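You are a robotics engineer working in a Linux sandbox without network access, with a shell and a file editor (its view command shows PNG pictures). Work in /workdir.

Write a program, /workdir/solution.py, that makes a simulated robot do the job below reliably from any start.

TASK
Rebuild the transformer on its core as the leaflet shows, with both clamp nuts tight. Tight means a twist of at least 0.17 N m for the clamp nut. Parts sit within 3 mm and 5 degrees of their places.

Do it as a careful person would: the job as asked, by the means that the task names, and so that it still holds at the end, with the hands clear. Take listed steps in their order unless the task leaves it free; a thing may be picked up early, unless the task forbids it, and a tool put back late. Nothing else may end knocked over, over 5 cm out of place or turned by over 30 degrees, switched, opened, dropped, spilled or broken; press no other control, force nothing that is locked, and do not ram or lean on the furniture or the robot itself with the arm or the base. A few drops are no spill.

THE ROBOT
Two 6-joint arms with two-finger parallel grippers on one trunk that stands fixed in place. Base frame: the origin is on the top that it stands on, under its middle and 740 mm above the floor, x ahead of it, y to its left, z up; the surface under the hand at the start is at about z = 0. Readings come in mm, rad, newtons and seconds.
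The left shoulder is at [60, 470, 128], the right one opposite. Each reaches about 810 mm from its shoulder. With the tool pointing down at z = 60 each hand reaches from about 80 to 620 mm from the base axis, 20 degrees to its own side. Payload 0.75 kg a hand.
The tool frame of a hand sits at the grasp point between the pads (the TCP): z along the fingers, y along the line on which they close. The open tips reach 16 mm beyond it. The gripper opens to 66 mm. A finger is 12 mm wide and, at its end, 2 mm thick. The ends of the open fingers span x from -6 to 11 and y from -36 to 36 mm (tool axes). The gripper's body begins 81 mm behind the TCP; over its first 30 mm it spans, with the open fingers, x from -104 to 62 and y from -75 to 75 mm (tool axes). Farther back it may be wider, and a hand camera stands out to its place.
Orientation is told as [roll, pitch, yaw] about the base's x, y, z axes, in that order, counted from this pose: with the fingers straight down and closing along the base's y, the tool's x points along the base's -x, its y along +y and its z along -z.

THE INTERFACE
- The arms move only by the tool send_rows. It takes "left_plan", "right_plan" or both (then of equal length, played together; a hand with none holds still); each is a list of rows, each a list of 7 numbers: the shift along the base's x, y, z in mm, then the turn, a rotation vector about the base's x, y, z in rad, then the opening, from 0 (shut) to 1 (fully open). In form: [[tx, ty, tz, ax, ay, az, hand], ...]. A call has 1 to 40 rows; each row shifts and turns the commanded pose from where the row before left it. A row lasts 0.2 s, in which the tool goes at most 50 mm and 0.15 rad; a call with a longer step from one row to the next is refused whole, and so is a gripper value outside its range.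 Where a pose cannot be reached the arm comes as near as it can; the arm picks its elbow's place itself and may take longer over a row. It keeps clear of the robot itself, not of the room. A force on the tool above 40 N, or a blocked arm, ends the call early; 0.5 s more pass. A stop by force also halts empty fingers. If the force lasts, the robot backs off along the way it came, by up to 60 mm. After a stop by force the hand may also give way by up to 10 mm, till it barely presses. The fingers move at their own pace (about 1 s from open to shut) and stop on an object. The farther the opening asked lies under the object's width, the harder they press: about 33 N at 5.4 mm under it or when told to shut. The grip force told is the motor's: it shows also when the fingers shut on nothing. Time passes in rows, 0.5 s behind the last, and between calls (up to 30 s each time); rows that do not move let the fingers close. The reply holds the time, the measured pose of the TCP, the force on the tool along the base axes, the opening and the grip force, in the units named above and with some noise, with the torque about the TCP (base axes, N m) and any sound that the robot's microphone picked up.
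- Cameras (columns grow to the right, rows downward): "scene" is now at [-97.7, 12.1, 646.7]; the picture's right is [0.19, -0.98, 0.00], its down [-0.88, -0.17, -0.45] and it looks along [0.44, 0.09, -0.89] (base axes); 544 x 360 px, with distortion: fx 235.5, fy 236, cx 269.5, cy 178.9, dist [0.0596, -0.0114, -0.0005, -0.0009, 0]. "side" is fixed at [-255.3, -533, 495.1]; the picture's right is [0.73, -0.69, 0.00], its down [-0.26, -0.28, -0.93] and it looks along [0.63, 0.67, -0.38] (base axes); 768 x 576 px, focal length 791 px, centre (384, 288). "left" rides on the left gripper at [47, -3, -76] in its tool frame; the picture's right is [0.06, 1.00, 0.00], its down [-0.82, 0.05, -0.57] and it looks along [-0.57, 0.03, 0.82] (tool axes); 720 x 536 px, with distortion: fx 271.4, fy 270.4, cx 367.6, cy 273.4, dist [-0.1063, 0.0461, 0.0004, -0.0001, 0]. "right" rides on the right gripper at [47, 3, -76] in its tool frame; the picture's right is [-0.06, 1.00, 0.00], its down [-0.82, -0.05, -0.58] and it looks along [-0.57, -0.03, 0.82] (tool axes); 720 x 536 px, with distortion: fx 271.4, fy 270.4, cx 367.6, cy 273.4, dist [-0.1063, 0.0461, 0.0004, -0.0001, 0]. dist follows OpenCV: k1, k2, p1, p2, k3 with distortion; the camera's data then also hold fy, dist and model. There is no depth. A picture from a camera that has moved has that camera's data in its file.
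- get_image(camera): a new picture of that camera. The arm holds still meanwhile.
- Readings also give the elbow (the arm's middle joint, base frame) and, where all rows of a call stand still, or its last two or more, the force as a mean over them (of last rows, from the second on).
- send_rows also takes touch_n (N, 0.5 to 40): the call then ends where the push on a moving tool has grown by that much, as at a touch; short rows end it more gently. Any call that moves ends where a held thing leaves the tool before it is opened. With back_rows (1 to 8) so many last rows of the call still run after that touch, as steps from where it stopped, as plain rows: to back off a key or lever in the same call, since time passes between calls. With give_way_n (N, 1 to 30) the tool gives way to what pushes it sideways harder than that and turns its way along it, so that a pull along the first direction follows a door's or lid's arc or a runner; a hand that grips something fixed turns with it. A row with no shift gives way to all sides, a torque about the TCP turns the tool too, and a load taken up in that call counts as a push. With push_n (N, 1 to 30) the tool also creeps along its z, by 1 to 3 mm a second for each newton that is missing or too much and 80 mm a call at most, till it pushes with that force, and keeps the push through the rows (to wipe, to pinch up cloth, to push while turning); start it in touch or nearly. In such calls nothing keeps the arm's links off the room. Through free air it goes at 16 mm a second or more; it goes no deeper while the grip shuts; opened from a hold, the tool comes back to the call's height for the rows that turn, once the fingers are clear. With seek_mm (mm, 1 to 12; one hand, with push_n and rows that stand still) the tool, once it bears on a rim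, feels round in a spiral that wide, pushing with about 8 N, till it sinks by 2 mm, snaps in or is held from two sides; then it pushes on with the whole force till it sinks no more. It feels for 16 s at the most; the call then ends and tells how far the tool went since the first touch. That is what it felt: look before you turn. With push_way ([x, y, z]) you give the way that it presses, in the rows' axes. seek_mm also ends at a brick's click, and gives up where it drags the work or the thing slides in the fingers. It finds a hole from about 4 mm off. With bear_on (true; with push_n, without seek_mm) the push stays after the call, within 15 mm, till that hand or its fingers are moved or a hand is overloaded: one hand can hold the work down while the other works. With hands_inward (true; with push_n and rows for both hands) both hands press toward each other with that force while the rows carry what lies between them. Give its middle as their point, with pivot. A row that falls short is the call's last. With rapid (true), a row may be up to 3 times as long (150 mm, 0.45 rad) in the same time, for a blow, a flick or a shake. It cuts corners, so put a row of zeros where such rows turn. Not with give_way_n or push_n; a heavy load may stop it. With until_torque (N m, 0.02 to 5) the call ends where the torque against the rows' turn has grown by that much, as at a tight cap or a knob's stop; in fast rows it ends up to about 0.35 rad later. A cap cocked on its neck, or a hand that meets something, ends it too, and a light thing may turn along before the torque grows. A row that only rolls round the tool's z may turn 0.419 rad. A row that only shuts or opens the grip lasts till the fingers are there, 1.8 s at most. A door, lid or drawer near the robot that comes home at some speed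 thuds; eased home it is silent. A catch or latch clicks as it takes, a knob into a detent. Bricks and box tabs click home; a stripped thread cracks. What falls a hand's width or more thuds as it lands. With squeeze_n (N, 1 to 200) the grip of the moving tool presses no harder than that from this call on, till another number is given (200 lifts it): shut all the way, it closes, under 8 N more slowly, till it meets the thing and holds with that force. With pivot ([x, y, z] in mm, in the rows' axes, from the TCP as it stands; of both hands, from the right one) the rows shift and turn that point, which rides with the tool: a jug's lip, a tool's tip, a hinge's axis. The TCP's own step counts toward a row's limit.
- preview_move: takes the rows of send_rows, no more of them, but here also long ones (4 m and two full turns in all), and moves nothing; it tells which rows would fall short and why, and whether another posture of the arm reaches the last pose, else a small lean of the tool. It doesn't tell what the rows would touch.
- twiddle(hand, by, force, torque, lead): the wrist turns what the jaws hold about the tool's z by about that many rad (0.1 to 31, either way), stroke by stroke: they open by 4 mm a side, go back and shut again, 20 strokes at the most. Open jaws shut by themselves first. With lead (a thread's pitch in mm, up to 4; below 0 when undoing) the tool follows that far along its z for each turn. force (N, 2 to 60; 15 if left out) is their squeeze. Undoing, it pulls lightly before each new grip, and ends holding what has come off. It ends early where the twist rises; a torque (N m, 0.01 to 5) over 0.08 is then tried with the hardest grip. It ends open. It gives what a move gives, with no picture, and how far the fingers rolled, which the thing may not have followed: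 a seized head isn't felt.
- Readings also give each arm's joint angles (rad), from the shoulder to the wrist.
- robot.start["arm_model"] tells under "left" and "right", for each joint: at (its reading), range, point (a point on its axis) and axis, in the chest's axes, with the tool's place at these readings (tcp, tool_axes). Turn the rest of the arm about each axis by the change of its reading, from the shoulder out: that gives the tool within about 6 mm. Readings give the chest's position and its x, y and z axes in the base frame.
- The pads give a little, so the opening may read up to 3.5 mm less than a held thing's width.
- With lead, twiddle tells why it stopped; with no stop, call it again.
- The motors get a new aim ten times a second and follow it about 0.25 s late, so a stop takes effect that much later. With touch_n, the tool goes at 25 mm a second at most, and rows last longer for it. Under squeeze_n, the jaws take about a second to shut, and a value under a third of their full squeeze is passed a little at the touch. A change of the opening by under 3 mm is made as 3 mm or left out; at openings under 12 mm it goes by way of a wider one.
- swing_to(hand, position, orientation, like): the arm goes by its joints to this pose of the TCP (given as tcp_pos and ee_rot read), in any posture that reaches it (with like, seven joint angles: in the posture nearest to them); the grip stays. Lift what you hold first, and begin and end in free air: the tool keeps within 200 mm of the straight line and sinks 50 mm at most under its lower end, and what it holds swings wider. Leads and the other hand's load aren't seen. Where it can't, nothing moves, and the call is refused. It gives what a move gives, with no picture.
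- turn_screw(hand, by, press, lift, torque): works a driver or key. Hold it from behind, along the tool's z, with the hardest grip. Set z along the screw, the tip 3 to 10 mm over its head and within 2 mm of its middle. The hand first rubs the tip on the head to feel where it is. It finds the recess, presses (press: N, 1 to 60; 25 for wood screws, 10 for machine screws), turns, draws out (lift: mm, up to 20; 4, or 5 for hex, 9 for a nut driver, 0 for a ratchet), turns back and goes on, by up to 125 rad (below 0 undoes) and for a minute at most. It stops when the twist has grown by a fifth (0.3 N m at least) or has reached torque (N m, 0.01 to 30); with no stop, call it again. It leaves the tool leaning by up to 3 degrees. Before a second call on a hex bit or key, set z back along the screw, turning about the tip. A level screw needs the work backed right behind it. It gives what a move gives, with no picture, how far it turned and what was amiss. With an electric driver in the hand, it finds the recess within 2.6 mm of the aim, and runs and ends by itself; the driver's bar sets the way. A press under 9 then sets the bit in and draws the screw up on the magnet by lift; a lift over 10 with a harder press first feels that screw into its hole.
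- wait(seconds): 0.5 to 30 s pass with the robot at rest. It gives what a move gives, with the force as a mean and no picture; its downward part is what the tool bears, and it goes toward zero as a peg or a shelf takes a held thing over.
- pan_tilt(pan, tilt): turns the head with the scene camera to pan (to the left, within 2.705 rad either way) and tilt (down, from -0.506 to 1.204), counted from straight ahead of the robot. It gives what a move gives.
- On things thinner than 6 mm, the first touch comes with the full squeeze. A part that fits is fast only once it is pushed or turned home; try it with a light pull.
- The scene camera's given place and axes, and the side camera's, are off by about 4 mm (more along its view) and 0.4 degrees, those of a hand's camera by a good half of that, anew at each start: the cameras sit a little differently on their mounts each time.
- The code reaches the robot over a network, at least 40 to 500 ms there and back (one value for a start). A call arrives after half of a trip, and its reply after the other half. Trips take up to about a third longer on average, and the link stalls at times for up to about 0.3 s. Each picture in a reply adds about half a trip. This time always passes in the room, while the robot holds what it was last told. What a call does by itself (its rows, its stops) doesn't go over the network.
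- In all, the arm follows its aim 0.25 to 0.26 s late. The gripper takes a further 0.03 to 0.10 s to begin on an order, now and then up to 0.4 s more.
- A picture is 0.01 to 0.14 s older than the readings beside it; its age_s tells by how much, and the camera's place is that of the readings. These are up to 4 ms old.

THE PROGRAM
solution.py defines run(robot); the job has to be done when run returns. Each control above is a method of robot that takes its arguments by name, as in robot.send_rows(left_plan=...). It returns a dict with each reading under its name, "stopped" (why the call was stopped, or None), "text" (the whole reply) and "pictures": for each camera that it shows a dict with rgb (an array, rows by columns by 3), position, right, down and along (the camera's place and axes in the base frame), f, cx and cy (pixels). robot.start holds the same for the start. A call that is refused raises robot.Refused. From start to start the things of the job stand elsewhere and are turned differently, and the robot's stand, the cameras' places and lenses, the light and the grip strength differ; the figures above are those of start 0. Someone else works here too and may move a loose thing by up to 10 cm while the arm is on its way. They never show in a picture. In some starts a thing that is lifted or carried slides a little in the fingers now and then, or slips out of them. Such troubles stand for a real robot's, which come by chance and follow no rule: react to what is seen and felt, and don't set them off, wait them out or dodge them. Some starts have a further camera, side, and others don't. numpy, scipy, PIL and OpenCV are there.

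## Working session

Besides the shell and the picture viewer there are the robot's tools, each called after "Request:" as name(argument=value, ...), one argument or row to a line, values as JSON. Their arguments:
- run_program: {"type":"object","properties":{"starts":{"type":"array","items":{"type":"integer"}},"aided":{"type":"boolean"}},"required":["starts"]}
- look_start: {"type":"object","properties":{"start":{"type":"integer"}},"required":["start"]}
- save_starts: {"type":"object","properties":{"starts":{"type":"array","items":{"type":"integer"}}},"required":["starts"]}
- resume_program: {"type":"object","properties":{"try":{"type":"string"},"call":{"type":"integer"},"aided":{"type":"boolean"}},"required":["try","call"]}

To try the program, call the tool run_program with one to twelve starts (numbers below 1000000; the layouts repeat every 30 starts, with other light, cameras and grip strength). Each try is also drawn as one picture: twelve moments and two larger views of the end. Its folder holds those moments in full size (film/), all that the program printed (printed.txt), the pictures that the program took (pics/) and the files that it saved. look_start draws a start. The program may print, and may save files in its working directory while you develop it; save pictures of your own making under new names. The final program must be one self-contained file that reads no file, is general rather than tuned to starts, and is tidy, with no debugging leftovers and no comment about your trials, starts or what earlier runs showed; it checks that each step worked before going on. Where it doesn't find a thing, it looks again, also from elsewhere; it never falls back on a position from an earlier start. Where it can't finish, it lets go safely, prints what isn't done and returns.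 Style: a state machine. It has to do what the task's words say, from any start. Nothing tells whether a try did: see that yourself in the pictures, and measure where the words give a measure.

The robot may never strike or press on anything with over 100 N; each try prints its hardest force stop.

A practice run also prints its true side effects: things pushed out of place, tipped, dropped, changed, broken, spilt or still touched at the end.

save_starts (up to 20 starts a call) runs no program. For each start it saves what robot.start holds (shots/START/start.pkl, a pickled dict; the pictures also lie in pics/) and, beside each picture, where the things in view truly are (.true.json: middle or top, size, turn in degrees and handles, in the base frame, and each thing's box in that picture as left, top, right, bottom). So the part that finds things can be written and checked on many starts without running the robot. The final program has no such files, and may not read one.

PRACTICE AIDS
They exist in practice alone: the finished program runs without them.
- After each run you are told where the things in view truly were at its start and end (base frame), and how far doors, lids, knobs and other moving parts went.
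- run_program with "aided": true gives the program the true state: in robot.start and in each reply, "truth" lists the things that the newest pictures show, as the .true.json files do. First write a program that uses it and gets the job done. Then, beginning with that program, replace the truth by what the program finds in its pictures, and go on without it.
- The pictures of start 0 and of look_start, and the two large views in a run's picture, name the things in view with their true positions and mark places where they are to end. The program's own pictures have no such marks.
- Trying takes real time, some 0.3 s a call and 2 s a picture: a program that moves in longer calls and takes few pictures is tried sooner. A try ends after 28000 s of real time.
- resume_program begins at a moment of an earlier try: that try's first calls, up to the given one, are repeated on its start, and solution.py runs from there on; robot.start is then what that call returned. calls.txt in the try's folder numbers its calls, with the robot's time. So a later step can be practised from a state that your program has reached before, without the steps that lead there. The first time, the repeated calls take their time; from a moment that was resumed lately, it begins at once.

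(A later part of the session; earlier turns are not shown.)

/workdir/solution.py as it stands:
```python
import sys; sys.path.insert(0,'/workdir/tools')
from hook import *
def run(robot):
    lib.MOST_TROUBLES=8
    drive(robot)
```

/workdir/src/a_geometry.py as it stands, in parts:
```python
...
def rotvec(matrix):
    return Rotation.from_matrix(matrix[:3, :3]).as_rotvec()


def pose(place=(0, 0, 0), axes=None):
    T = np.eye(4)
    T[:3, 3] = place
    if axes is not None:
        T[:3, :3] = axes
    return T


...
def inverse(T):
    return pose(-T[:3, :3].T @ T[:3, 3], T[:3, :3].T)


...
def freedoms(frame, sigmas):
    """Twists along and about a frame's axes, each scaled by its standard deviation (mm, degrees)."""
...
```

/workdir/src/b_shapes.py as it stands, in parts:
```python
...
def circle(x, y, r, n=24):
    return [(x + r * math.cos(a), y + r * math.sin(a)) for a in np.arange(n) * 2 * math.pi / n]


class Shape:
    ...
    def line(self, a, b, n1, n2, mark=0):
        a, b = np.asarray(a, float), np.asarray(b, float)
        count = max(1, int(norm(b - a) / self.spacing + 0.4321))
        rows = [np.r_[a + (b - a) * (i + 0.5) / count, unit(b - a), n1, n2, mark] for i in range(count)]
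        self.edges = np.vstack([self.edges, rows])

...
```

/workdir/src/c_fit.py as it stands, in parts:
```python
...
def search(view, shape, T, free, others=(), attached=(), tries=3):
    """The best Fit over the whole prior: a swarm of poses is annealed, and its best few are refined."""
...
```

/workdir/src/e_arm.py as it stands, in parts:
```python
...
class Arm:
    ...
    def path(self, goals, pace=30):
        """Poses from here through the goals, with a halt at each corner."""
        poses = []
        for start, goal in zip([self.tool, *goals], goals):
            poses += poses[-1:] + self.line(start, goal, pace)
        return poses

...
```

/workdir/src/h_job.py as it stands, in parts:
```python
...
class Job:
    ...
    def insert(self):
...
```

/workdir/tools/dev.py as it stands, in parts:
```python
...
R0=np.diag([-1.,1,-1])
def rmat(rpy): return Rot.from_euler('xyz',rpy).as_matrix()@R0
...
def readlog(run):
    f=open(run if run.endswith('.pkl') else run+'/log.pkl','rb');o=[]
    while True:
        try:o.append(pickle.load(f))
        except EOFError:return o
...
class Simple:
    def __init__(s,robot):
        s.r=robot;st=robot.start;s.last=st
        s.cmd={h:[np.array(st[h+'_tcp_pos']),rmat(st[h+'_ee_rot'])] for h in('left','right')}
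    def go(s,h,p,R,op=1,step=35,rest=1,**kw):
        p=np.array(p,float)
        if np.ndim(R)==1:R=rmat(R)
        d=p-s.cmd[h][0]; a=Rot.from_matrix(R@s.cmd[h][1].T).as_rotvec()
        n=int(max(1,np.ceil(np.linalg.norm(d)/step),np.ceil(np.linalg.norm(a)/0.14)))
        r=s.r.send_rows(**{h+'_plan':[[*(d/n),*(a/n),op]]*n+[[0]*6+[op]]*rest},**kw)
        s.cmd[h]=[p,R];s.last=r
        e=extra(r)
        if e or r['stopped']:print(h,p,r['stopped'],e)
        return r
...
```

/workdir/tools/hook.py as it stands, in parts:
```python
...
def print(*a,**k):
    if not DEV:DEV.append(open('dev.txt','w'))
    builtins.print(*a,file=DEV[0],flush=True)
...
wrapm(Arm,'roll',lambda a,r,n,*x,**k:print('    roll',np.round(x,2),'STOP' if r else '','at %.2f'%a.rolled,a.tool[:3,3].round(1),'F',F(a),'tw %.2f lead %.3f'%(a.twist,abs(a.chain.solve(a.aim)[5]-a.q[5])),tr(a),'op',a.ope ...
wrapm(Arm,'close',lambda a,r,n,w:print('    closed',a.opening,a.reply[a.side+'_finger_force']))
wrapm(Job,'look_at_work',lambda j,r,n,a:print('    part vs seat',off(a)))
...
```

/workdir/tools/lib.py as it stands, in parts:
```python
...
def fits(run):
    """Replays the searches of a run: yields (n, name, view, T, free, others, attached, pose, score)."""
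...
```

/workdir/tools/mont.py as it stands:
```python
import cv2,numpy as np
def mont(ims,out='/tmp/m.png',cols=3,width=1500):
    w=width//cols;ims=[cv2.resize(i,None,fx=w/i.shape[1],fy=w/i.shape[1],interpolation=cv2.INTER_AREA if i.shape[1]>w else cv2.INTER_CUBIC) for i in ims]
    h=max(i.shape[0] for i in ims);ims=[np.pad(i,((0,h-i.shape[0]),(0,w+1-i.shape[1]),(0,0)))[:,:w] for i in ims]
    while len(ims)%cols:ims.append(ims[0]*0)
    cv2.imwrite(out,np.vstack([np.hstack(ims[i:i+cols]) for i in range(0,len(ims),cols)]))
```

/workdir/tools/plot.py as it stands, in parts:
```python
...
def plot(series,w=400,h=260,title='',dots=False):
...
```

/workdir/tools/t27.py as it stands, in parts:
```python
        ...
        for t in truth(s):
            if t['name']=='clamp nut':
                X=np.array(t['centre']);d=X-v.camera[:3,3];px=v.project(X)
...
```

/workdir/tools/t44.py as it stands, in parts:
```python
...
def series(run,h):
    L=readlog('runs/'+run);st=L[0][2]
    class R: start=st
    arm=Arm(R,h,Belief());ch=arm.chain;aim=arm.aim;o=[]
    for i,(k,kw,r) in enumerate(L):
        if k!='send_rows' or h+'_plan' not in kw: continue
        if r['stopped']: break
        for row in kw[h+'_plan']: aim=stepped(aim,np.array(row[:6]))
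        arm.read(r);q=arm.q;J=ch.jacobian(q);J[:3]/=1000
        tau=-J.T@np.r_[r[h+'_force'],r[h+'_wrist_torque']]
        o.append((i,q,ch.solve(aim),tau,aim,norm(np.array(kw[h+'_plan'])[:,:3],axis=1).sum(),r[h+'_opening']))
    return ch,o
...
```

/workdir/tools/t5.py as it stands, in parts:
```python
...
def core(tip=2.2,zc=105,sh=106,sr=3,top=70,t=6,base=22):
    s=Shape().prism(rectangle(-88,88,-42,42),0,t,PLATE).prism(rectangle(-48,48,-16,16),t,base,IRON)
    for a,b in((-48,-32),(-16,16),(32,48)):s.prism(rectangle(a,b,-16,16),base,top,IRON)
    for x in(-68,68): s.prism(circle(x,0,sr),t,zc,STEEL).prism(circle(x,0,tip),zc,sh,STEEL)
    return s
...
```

```bash
cd /workdir && cat > tools/t64.py <<'EOF'
import sys; sys.path.insert(0,'/workdir/tools')
from lib import *
np.set_printoptions(suppress=True,linewidth=200,precision=1)
KEPT=(0.4,0.4,2,0.5,1.5,0.5);FIRST=(1.2,0.8,2,1,2,1);SLID=(3,0.8,5,1,6,1)
d=lambda R,R0:'(%.1f %.1f %.0f)'%(*(R[:3,3]-R0[:3,3])[[0,2]],np.degrees(rotvec(R[:3,:3]@R0[:3,:3].T)[1]))
for run in sys.argv[1:]:
  riding=None;last=None;old=new=''
  for n,name,v,T,free,o,a,P,sc in fits(run):
    if name=='core':continue
    tool=o[0][1];held=len(free)==6 and abs(norm(free[0])-2)<0.01 and abs(norm(free[1])-0.8)<0.01
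    if len(free)==6 and abs(norm(free[0])-6)<0.01:old+='W'+d(inverse(tool)@P,R0);continue
    if not held:
        if old:print(run,last,'\n   old',old,'\n   new',new)
        riding=None;old=new='';continue
    if name not in('shunt',) and not run.endswith('19'):continue
    first=riding is None
    if first:riding=R0=inverse(tool)@T;last=(name,n)
    pads=tool@pose(PAD)
    k=search(v,SHAPES[name],tool@riding,freedoms(pads,FIRST if first else KEPT),o);s=search(v,SHAPES[name],tool@R0,freedoms(pads,SLID),o)
    f=s if s.score>max(k.score+0.1,0.55) else k
    if f.score>GOOD_FIT[name]:riding=inverse(tool)@f.pose
    old+=' %.2f'%sc+d(inverse(tool)@P,R0);new+=' %.2f/%.2f'%(k.score,s.score)+('S' if f is s else '')+d(riding,R0)
  if old:print(run,last,'\n   old',old,'\n   new',new)
EOF
(python tools/t64.py 033_start17 033_start19 027_start0 033_start20 > /tmp/a.txt &  python tools/t64.py 029_start28 029_start3 029_start4 033_start3 > /tmp/b.txt; wait); cut -c1-260 /tmp/a.txt /tmp/b.txt
```

```text
033_start17 ('shunt', 41) 
   old  0.71(0.5 -0.9 -0) 0.60(0.4 -0.8 0) 0.47(0.4 -0.9 -1)W(4.1 -0.2 1) 0.49(0.9 -1.7 0)W(8.6 -13.5 -9) 0.47(5.5 -15.3 -8)W(5.1 -14.3 -6) 0.27(5.4 -14.9 -6)W(11.5 -24.9 -12) 0.44(11.7 -25.0 -12)W(13.5 -29.7 -21) 0.46(10.2 -24.6 -19)W(8.9 -23.1 -20) 0.70(8.2 
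   new  0.72/0.72(-0.1 -0.1 -0) 0.50/0.60(0.1 -0.3 -0) 0.40/0.50(0.1 -0.5 -1) 0.40/0.50(0.1 -0.5 -1) 0.33/0.38(-0.1 -5.7 -1) 0.21/0.23(-0.1 -5.7 -1) 0.18/0.19(-0.1 -5.7 -1) 0.33/0.38(-0.1 -5.7 -1) 0.34/0.43(-0.1 -5.8 -1) 0.36/0.38(-0.1 -5.8 -1) 0.36/0.41(-0.1 
033_start19 ('bare winding', 26) 
   old  0.59(0.6 -0.3 0) 0.56(0.7 -0.3 -0) 0.57(0.7 -0.3 -0) 
   new  0.59/0.59(0.6 -0.3 0) 0.55/0.55(0.7 -0.3 -0) 0.57/0.58(0.7 -0.3 -0)
033_start19 ('shunt', 35) 
   old  0.89(-0.7 -0.9 -0) 
   new  0.89/0.89(-0.6 -1.0 -0)
033_start19 ('shunt', 39) 
   old  0.80(-0.5 -1.8 -0) 0.71(-0.0 -2.6 -0) 0.46(0.1 -2.8 -0)W(0.3 -3.1 0) 
   new  0.80/0.81(-0.4 -2.0 -0) 0.71/0.71(-0.3 -2.2 -0) 0.46/0.47(-0.2 -2.3 -0)
033_start19 ('shunt', 49) 
   old  0.89(-0.8 -2.1 -1) 
   new  0.89/0.90(-0.6 -2.4 -0)
033_start19 ('shunt', 53) 
   old  0.70(-0.2 -1.0 -0) 0.70(-0.1 -1.5 -1) 0.62(0.1 -1.6 -1) 
   new  0.70/0.71(-0.2 -1.1 -0) 0.70/0.71(-0.1 -1.3 -0) 0.62/0.63(-0.1 -1.3 -1)
033_start19 ('taped winding', 68) 
   old  0.71(1.0 2.8 2) 
   new  0.71/0.71(1.0 2.8 2)
033_start19 ('taped winding', 72) 
   old  0.61(0.6 4.1 2) 0.61(0.6 4.0 2) 0.62(0.6 4.0 3) 
   new  0.61/0.61(0.6 4.1 2) 0.61/0.61(0.6 4.0 2) 0.62/0.62(0.6 4.0 3)
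033_start19 ('yoke', 83) 
   old  0.85(0.3 4.7 1) 0.75(0.3 4.8 2) 0.74(0.3 4.7 1) 
   new  0.85/0.85(0.3 4.8 1) 0.76/0.75(0.3 4.8 2) 0.74/0.74(0.3 4.7 1)
033_start19 ('clamp bar', 93) 
   old  0.80(0.9 1.6 0) 0.79(0.1 2.1 0) 0.76(0.0 2.0 0) 
   new  0.80/0.80(0.9 1.6 0) 0.77/0.79(1.0 1.7 0) 0.77/0.77(1.0 1.6 0)
033_start19 ('nut', 103) 
   old  0.75(-1.4 0.2 -0) 0.76(-1.6 0.3 -1) 0.75(-1.8 0.5 -1) 0.79(-1.8 0.1 -2) 
   new  0.74/0.75(-1.1 -0.2 0) 0.75/0.76(-1.2 -0.1 -0) 0.75/0.75(-1.2 -0.1 -0) 0.77/0.79(-1.3 -0.2 -1)
033_start19 ('nut', 126) 
   old  0.55(0.2 2.8 2) 
   new  0.55/0.62(-0.2 3.2 1)
033_start19 ('nut', 130) 
   old  0.69(-1.0 0.4 -1) 0.68(-1.4 0.9 -1) 0.60(-1.5 1.0 -1) 0.66(-1.5 0.5 -2) 
   new  0.68/0.70(-0.7 0.1 -0) 0.66/0.69(-0.8 0.2 -0) 0.59/0.61(-0.9 0.3 -0) 0.64/0.66(-0.9 -0.0 -1)
027_start0 ('shunt', 44) 
   old  0.69(-0.9 -0.7 -1) 0.63(0.1 -3.5 -2) 0.59(-0.1 -2.5 -2) 
   new  0.69/0.69(-0.7 -0.9 -1) 0.51/0.66S(0.9 -4.8 -2) 0.53/0.61(0.8 -3.9 -1)
027_start0 ('shunt', 53) 
   old  0.79(-0.0 0.0 -0) 
   new  0.79/0.79(0.0 -0.0 -0)
027_start0 ('shunt', 57) 
   old  0.66(0.7 0.3 -1) 0.59(1.1 -0.5 -0) 0.54(1.0 -0.3 -1) 0.62(1.0 -0.5 -1) 0.54(0.9 -0.4 -1) 
   new  0.67/0.67(0.6 0.4 -0) 0.57/0.59(0.8 0.1 -0) 0.54/0.55(0.8 0.0 -1) 0.62/0.62(0.9 -0.2 -1) 0.54/0.55(0.9 -0.3 -1)
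033_start20 ('shunt', 41) 
   old  0.80(0.0 -1.1 -0) 0.68(0.4 -1.7 -0) 0.48(0.5 -2.0 -1)W(0.3 -1.8 -1) 
   new  0.81/0.79(0.1 -1.2 -0) 0.67/0.68(0.2 -1.3 -0) 0.48/0.48(0.2 -1.4 -0)
033_start20 ('shunt', 52) 
   old  0.81(-0.1 0.2 -0) 0.63(0.7 -2.7 -2) 0.57(0.6 -1.4 -1) 
   new  0.81/0.81(-0.0 0.2 -0) 0.50/0.73S(1.9 -4.7 -2) 0.48/0.61S(0.3 -0.7 -0)
029_start28 ('shunt', 36) 
   old  0.76(0.8 -0.6 -0) 0.67(1.7 -3.9 -3) 0.62(1.7 -2.2 -0) 
   new  0.76/0.77(0.7 -0.4 -0) 0.58/0.70S(2.1 -4.7 -3) 0.53/0.63S(1.0 -1.0 -0)
029_start28 ('shunt', 45) 
   old  0.83(0.9 -0.2 -0) 
   new  0.83/0.83(0.8 -0.0 -0)
029_start28 ('shunt', 49) 
   old  0.76(-0.1 -1.1 -1) 0.68(-0.1 -1.1 -1) 0.56(-0.1 -1.1 -1) 
   new  0.76/0.76(-0.1 -1.1 -1) 0.68/0.68(-0.1 -1.1 -1) 0.56/0.56(-0.1 -1.1 -1)
029_start3 None 
   old W(-0.2 4.4 -1)W(-0.1 4.4 -1) 
   new 
029_start3 ('shunt', 44) 
   old  0.67(-0.8 -0.7 -0) 0.53(-0.8 -0.8 -0) 0.46(-0.8 -0.9 -0)W(-0.7 -1.1 -0) 
   new  0.67/0.67(-0.7 -0.9 -0) 0.54/0.53(-0.7 -0.9 -0) 0.47/0.47(-0.7 -1.1 -0)
029_start3 ('shunt', 55) 
   old  0.78(-0.8 0.7 -0) 0.51(0.1 -2.6 -2) 0.54(-0.1 -0.9 -1) 
   new  0.77/0.78(-0.7 0.4 -0) 0.39/0.59S(1.1 -4.4 -2) 0.45/0.56S(-0.8 0.3 -1)
029_start4 ('shunt', 29) 
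   old  0.88(-1.0 -0.5 -0) 
   new  0.88/0.88(-0.9 -0.8 -0)
029_start4 ('shunt', 33) 
   old  0.74(-1.4 -2.6 -1) 0.41(-1.1 -3.3 -1)W(0.3 -6.4 -2) 0.56(-0.2 -4.8 -1) 
   new  0.75/0.75(-1.2 -2.9 -1) 0.42/0.42(-1.2 -3.1 -1) 0.59/0.59(-1.1 -3.2 -1)
029_start4 ('shunt', 43) 
   old  0.73(1.0 0.1 -0) 
   new  0.74/0.75(1.1 -0.0 -0)
029_start4 ('shunt', 47) 
   old  0.70(-0.2 -1.7 -1) 0.55(-0.2 -1.7 -1) 0.50(0.0 -2.2 -2) 
   new  0.70/0.71(-0.2 -1.8 -1) 0.55/0.54(-0.1 -1.8 -1) 0.49/0.50(-0.1 -2.0 -1)
033_start3 None 
   old W(-1.3 3.3 -1)W(-1.3 3.3 -1) 
   new 
033_start3 ('shunt', 43) 
   old  0.69(-0.1 0.1 -0) 0.50(-0.2 0.2 -0)W(-0.2 0.4 -0) 0.43(-0.3 0.3 -0)W(-0.2 0.3 -0) 
   new  0.69/0.69(-0.0 0.1 -0) 0.48/0.49(-0.1 0.1 -0) 0.43/0.43(-0.1 0.1 -0)
033_start3 ('shunt', 55) 
   old  0.73(-1.4 -0.7 -0) 0.59(-0.9 -2.3 -1) 0.54(-0.8 -2.1 -1) 
   new  0.72/0.73(-1.2 -1.2 -0) 0.56/0.60(-1.1 -2.0 -1) 0.53/0.55(-1.0 -1.8 -1)
```

```bash
cd /workdir && cat > tools/t65.py <<'EOF'
import sys,glob;sys.path.insert(0,'/workdir/tools')
from dev import *
import matplotlib;matplotlib.use('Agg');import matplotlib.pyplot as plt
np.set_printoptions(suppress=True,linewidth=200,precision=1)
fig,ax=plt.subplots(4,3,figsize=(18,13));ax=ax.ravel()
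for i,d in enumerate(sorted(glob.glob('/workdir/runs/%s_start*'%sys.argv[1]))):
    L=[x for x in readlog(d) if x[0]!='note'];D={}
    for n in range(2,len(L)):
        k,kw,r=L[n]
        if k!='send_rows':continue
        h=[a for a in kw if a.endswith('plan')][0][:-5];P=np.array(kw[h+'_plan'])
        if len(P)==6 and abs(P[:,:3]).sum()==0 and abs(P[:,5].sum()+0.25)<0.02:
            nuts=[t for t in r['truth'] if t['name']=='clamp nut'];core=[t for t in r['truth'] if 'core' in t['name']]
            if not nuts:continue
            t=min(nuts,key=lambda t:np.linalg.norm(np.array(t['centre'][:2])-r[h+'_tcp_pos'][:2]))
            key=(h,round(t['centre'][0]/40),round(t['centre'][1]/40));key=next((q for q in D if abs(q[1]-key[1])+abs(q[2]-key[2])<=1),key)
            R=rmat(r[h+'_ee_rot']);D.setdefault(key,[]).append((t['yaw']-(core[0]['yaw'] if core else 0),-np.array(r[h+'_wrist_torque'])@R[:,2],r[h+'_finger_force']))
    for key,v in D.items():
        v=np.array(v,float);a=-np.degrees(np.unwrap(np.radians(v[:,0])));ax[i].plot(a-a[-1],v[:,1],'.-',label='%s grip %.0f'%(key[0],v[:,2].mean()))
    ax[i].set_xlim(-90,5);ax[i].set_ylim(0,0.35);ax[i].axhline(0.17,c='k');ax[i].grid();ax[i].legend(title=d[-7:])
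plt.tight_layout();plt.savefig('/tmp/m.png',dpi=85)
EOF
python tools/t65.py 033
```

```text
Traceback (most recent call last):
  File "/workdir/tools/t65.py", line 3, in <module>
    import matplotlib;matplotlib.use('Agg');import matplotlib.pyplot as plt
    ^^^^^^^^^^^^^^^^^
ModuleNotFoundError: No module named 'matplotlib'
```

View /tmp/m.png

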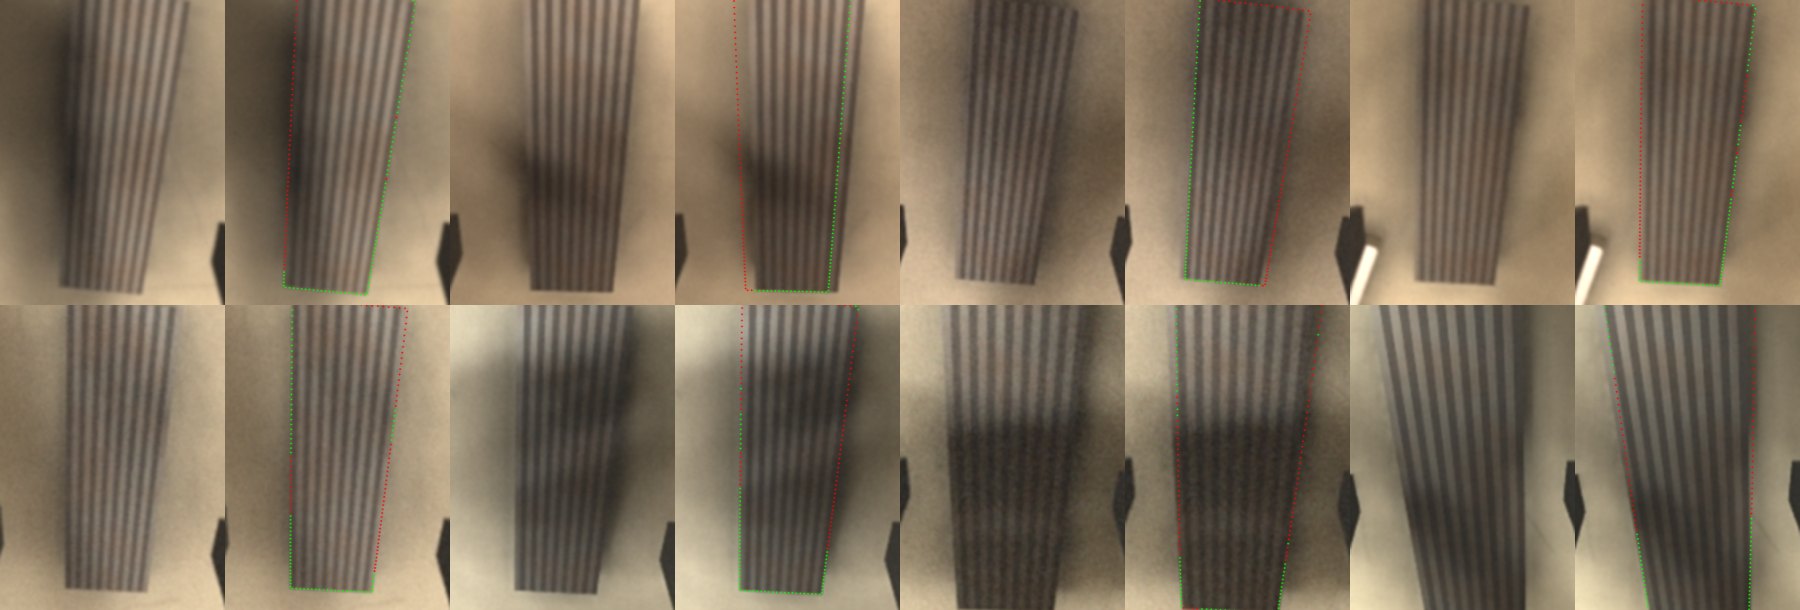

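```bash
cd /workdir && cat > tools/t65.py <<'EOF'
import sys,glob;sys.path.insert(0,'/workdir/tools')
from dev import *
from mont import mont
import cv2
np.set_printoptions(suppress=True,linewidth=200,precision=1)
ims=[]
for i,d in enumerate(sorted(glob.glob('/workdir/runs/%s_start*'%sys.argv[1]))):
    L=[x for x in readlog(d) if x[0]!='note'];D={}
    for n in range(2,len(L)):
        k,kw,r=L[n]
        if k!='send_rows':continue
        h=[a for a in kw if a.endswith('plan')][0][:-5];P=np.array(kw[h+'_plan'])
        if len(P)==6 and abs(P[:,:3]).sum()==0 and abs(P[:,5].sum()+0.25)<0.02:
            nuts=[t for t in r['truth'] if t['name']=='clamp nut'];core=[t for t in r['truth'] if 'core' in t['name']]
            if not nuts:continue
            t=min(nuts,key=lambda t:np.linalg.norm(np.array(t['centre'][:2])-r[h+'_tcp_pos'][:2]))
            key=(h,round(t['centre'][0]/40),round(t['centre'][1]/40));key=next((q for q in D if abs(q[1]-key[1])+abs(q[2]-key[2])<=1),key)
            R=rmat(r[h+'_ee_rot']);D.setdefault(key,[]).append((t['yaw']-(core[0]['yaw'] if core else 0),-np.array(r[h+'_wrist_torque'])@R[:,2],r[h+'_finger_force']))
    im=np.full((360,500,3),255,np.uint8);X=lambda a:int(480+a*5);Y=lambda t:int(350-t*1000)
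    for t in np.arange(0,0.35,0.05):cv2.line(im,(0,Y(t)),(500,Y(t)),(220,220,220))
    for a in range(-90,1,10):cv2.line(im,(X(a),0),(X(a),360),(220,220,220))
    cv2.line(im,(0,Y(.17)),(500,Y(.17)),(0,0,0));cv2.putText(im,d[-7:],(5,20),0,0.6,(0,0,0),1)
    for j,(key,v) in enumerate(D.items()):
        v=np.array(v,float);a=-np.degrees(np.unwrap(np.radians(v[:,0])));c=[(200,0,0),(0,0,220),(0,150,0),(150,0,150)][j%4]
        P=np.array([(X(x),Y(t)) for x,t in zip(a-a[-1],v[:,1])]);cv2.polylines(im,[P.astype(np.int32)],False,c,1,cv2.LINE_AA)
        for p in P:cv2.circle(im,tuple(map(int,p)),3,c,-1)
        cv2.putText(im,'%s grip %.0f n%d'%(key[0],v[:,2].mean(),len(v)),(5,42+20*j),0,0.6,c,1)
    if D:ims.append(im)
mont(ims,cols=3)
EOF
python tools/t65.py 033
```

```text
(no output)
```

View /tmp/m.png

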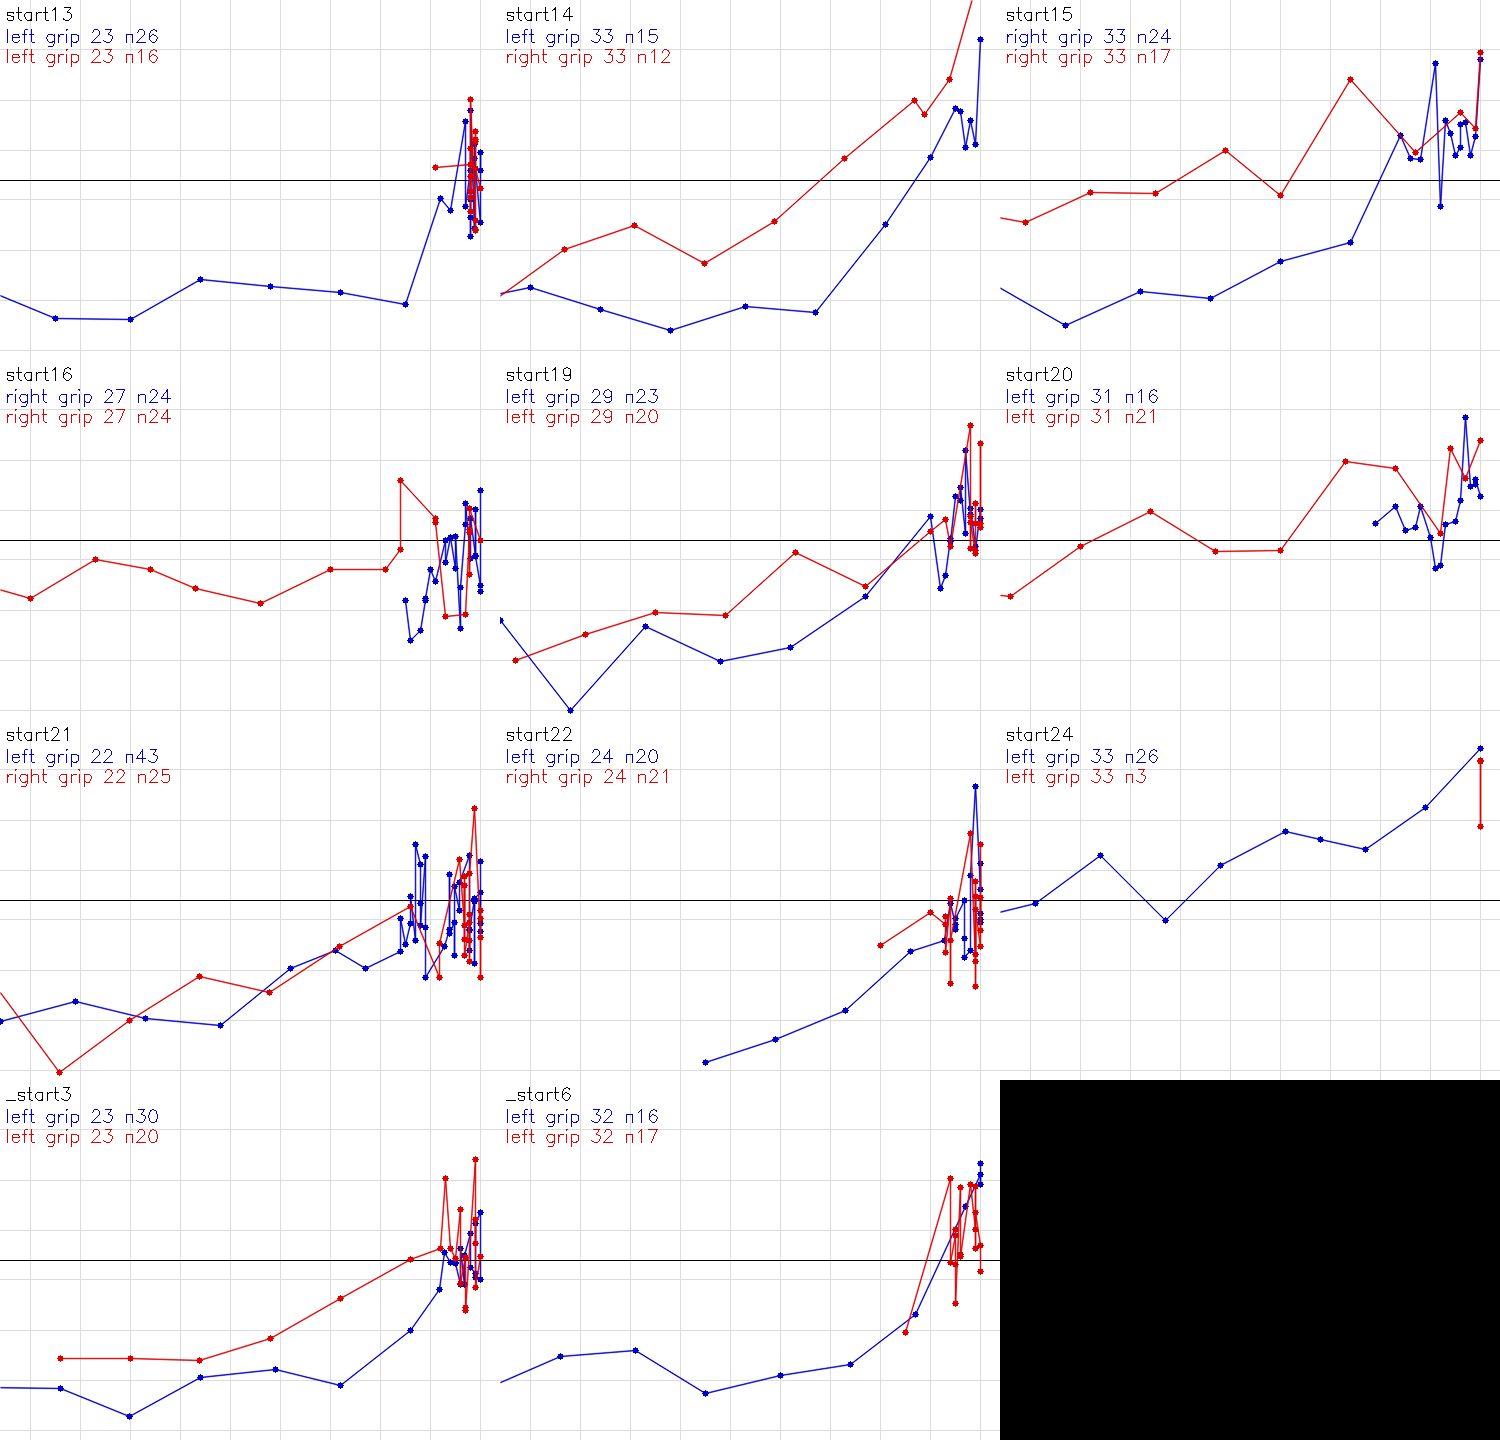

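```bash
cd /workdir && ls runs | tr '\n' ' '; echo; grep -l "twiddle" runs/*/solution.py tools/*.py src_v*/*.py 2>/dev/null; for r in $(grep -l "twiddle" runs/*/solution.py); do d=$(dirname $r); echo "--- $d"; grep -i "twiddle\|twist" $d/printed.txt | head -12 | cut -c1-330; done
```

```text
003_start0 004_start1 005_start1 006_start10 006_start11 006_start2 006_start25 007_start10 008_start10 009_start10 010_start10 011_start1 012_start10 013_start10 014_start30 014_start31 014_start32 014_start33 014_start34 014_start35 014_start36 014_start37 014_start38 014_start39 014_start40 014_start41 015_start19 016_start23 017_start23 018_start23 019_start23 020_start23 021_start23 022_start0 022_start1 022_start10 022_start11 022_start2 022_start3 022_start4 022_start5 022_start6 022_start7 022_start8 022_start9 023_start23 024_start23 025_start23 026_start23 027_start0 027_start1 027_start2 027_start5 028_start5 029_start10 029_start11 029_start12 029_start18 029_start28 029_start29 029_start3 029_start4 029_start6 029_start7 029_start8 029_start9 030_start36 030_start6 031_start3 032_start3 033_start13 033_start14 033_start15 033_start16 033_start17 033_start19 033_start20 033_start21 033_start22 033_start24 033_start3 033_start6 
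runs/008_start10/solution.py
runs/020_start23/solution.py
runs/021_start23/solution.py
--- runs/008_start10
428.9 [345.3, 122.7, 100.7] [-0.051, -0.033, -2.616] F [-0.2, 0.0, -0.9] [-0.03, 0.0, 0.0] 65.9 the twist at the wrist rose to the torque asked for ['fingers rolled: 2.827', 'strokes: 5', 'stopped: the twist at the wrist rose to the torque asked for']
442.6 [345.7, 123.6, 101.0] [-0.049, -0.042, -2.695] F [-0.3, -0.1, -0.8] [-0.01, -0.02, -0.03] 39.3 the twist at the wrist rose to the torque asked for ['fingers rolled: 0.0', 'strokes: 2', 'stopped: the twist at the wrist rose to the torque asked for']
455.4 [348.0, 125.3, 101.1] [-0.046, -0.047, -2.738] F [-1.7, 1.5, -0.2] [0.01, -0.07, 0.04] 41.4 the twist at the wrist rose to the torque asked for ['fingers rolled: 0.052', 'strokes: 2', 'stopped: the twist at the wrist rose to the torque asked for']
--- runs/020_start23
--- runs/021_start23
TW {'by': 3, 'force': 60, 'torque': 0.17, 'lead': 1.0} t 775.9 at -1.78 tw -0.009 [1 2 1] [286.5 -84.7 116.8] 37.0 the twist at the wrist rose to the torque asked for [(103.0, 0), (-77.0, 0), (-13.0, 0), (-36.0, 0)] ['fingers rolled: 1.012', 'strokes: 2', 'stopped: the twist at the wrist rose to the torque asked for']
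TW {'by': 3, 'force': 60, 'torque': 0.2, 'lead': 1.0} t 797.5 at -2.28 tw -0.010 [ 0  0 -1] [279.  -82.2 117. ] 37.2 the twist at the wrist rose to the torque asked for [(103.0, 0), (-77.0, 0), (-13.0, 0), (-52.0, 0)] ['fingers rolled: 0.506', 'strokes: 2', 'stopped: the twist at the wrist rose to the torque asked for']
```

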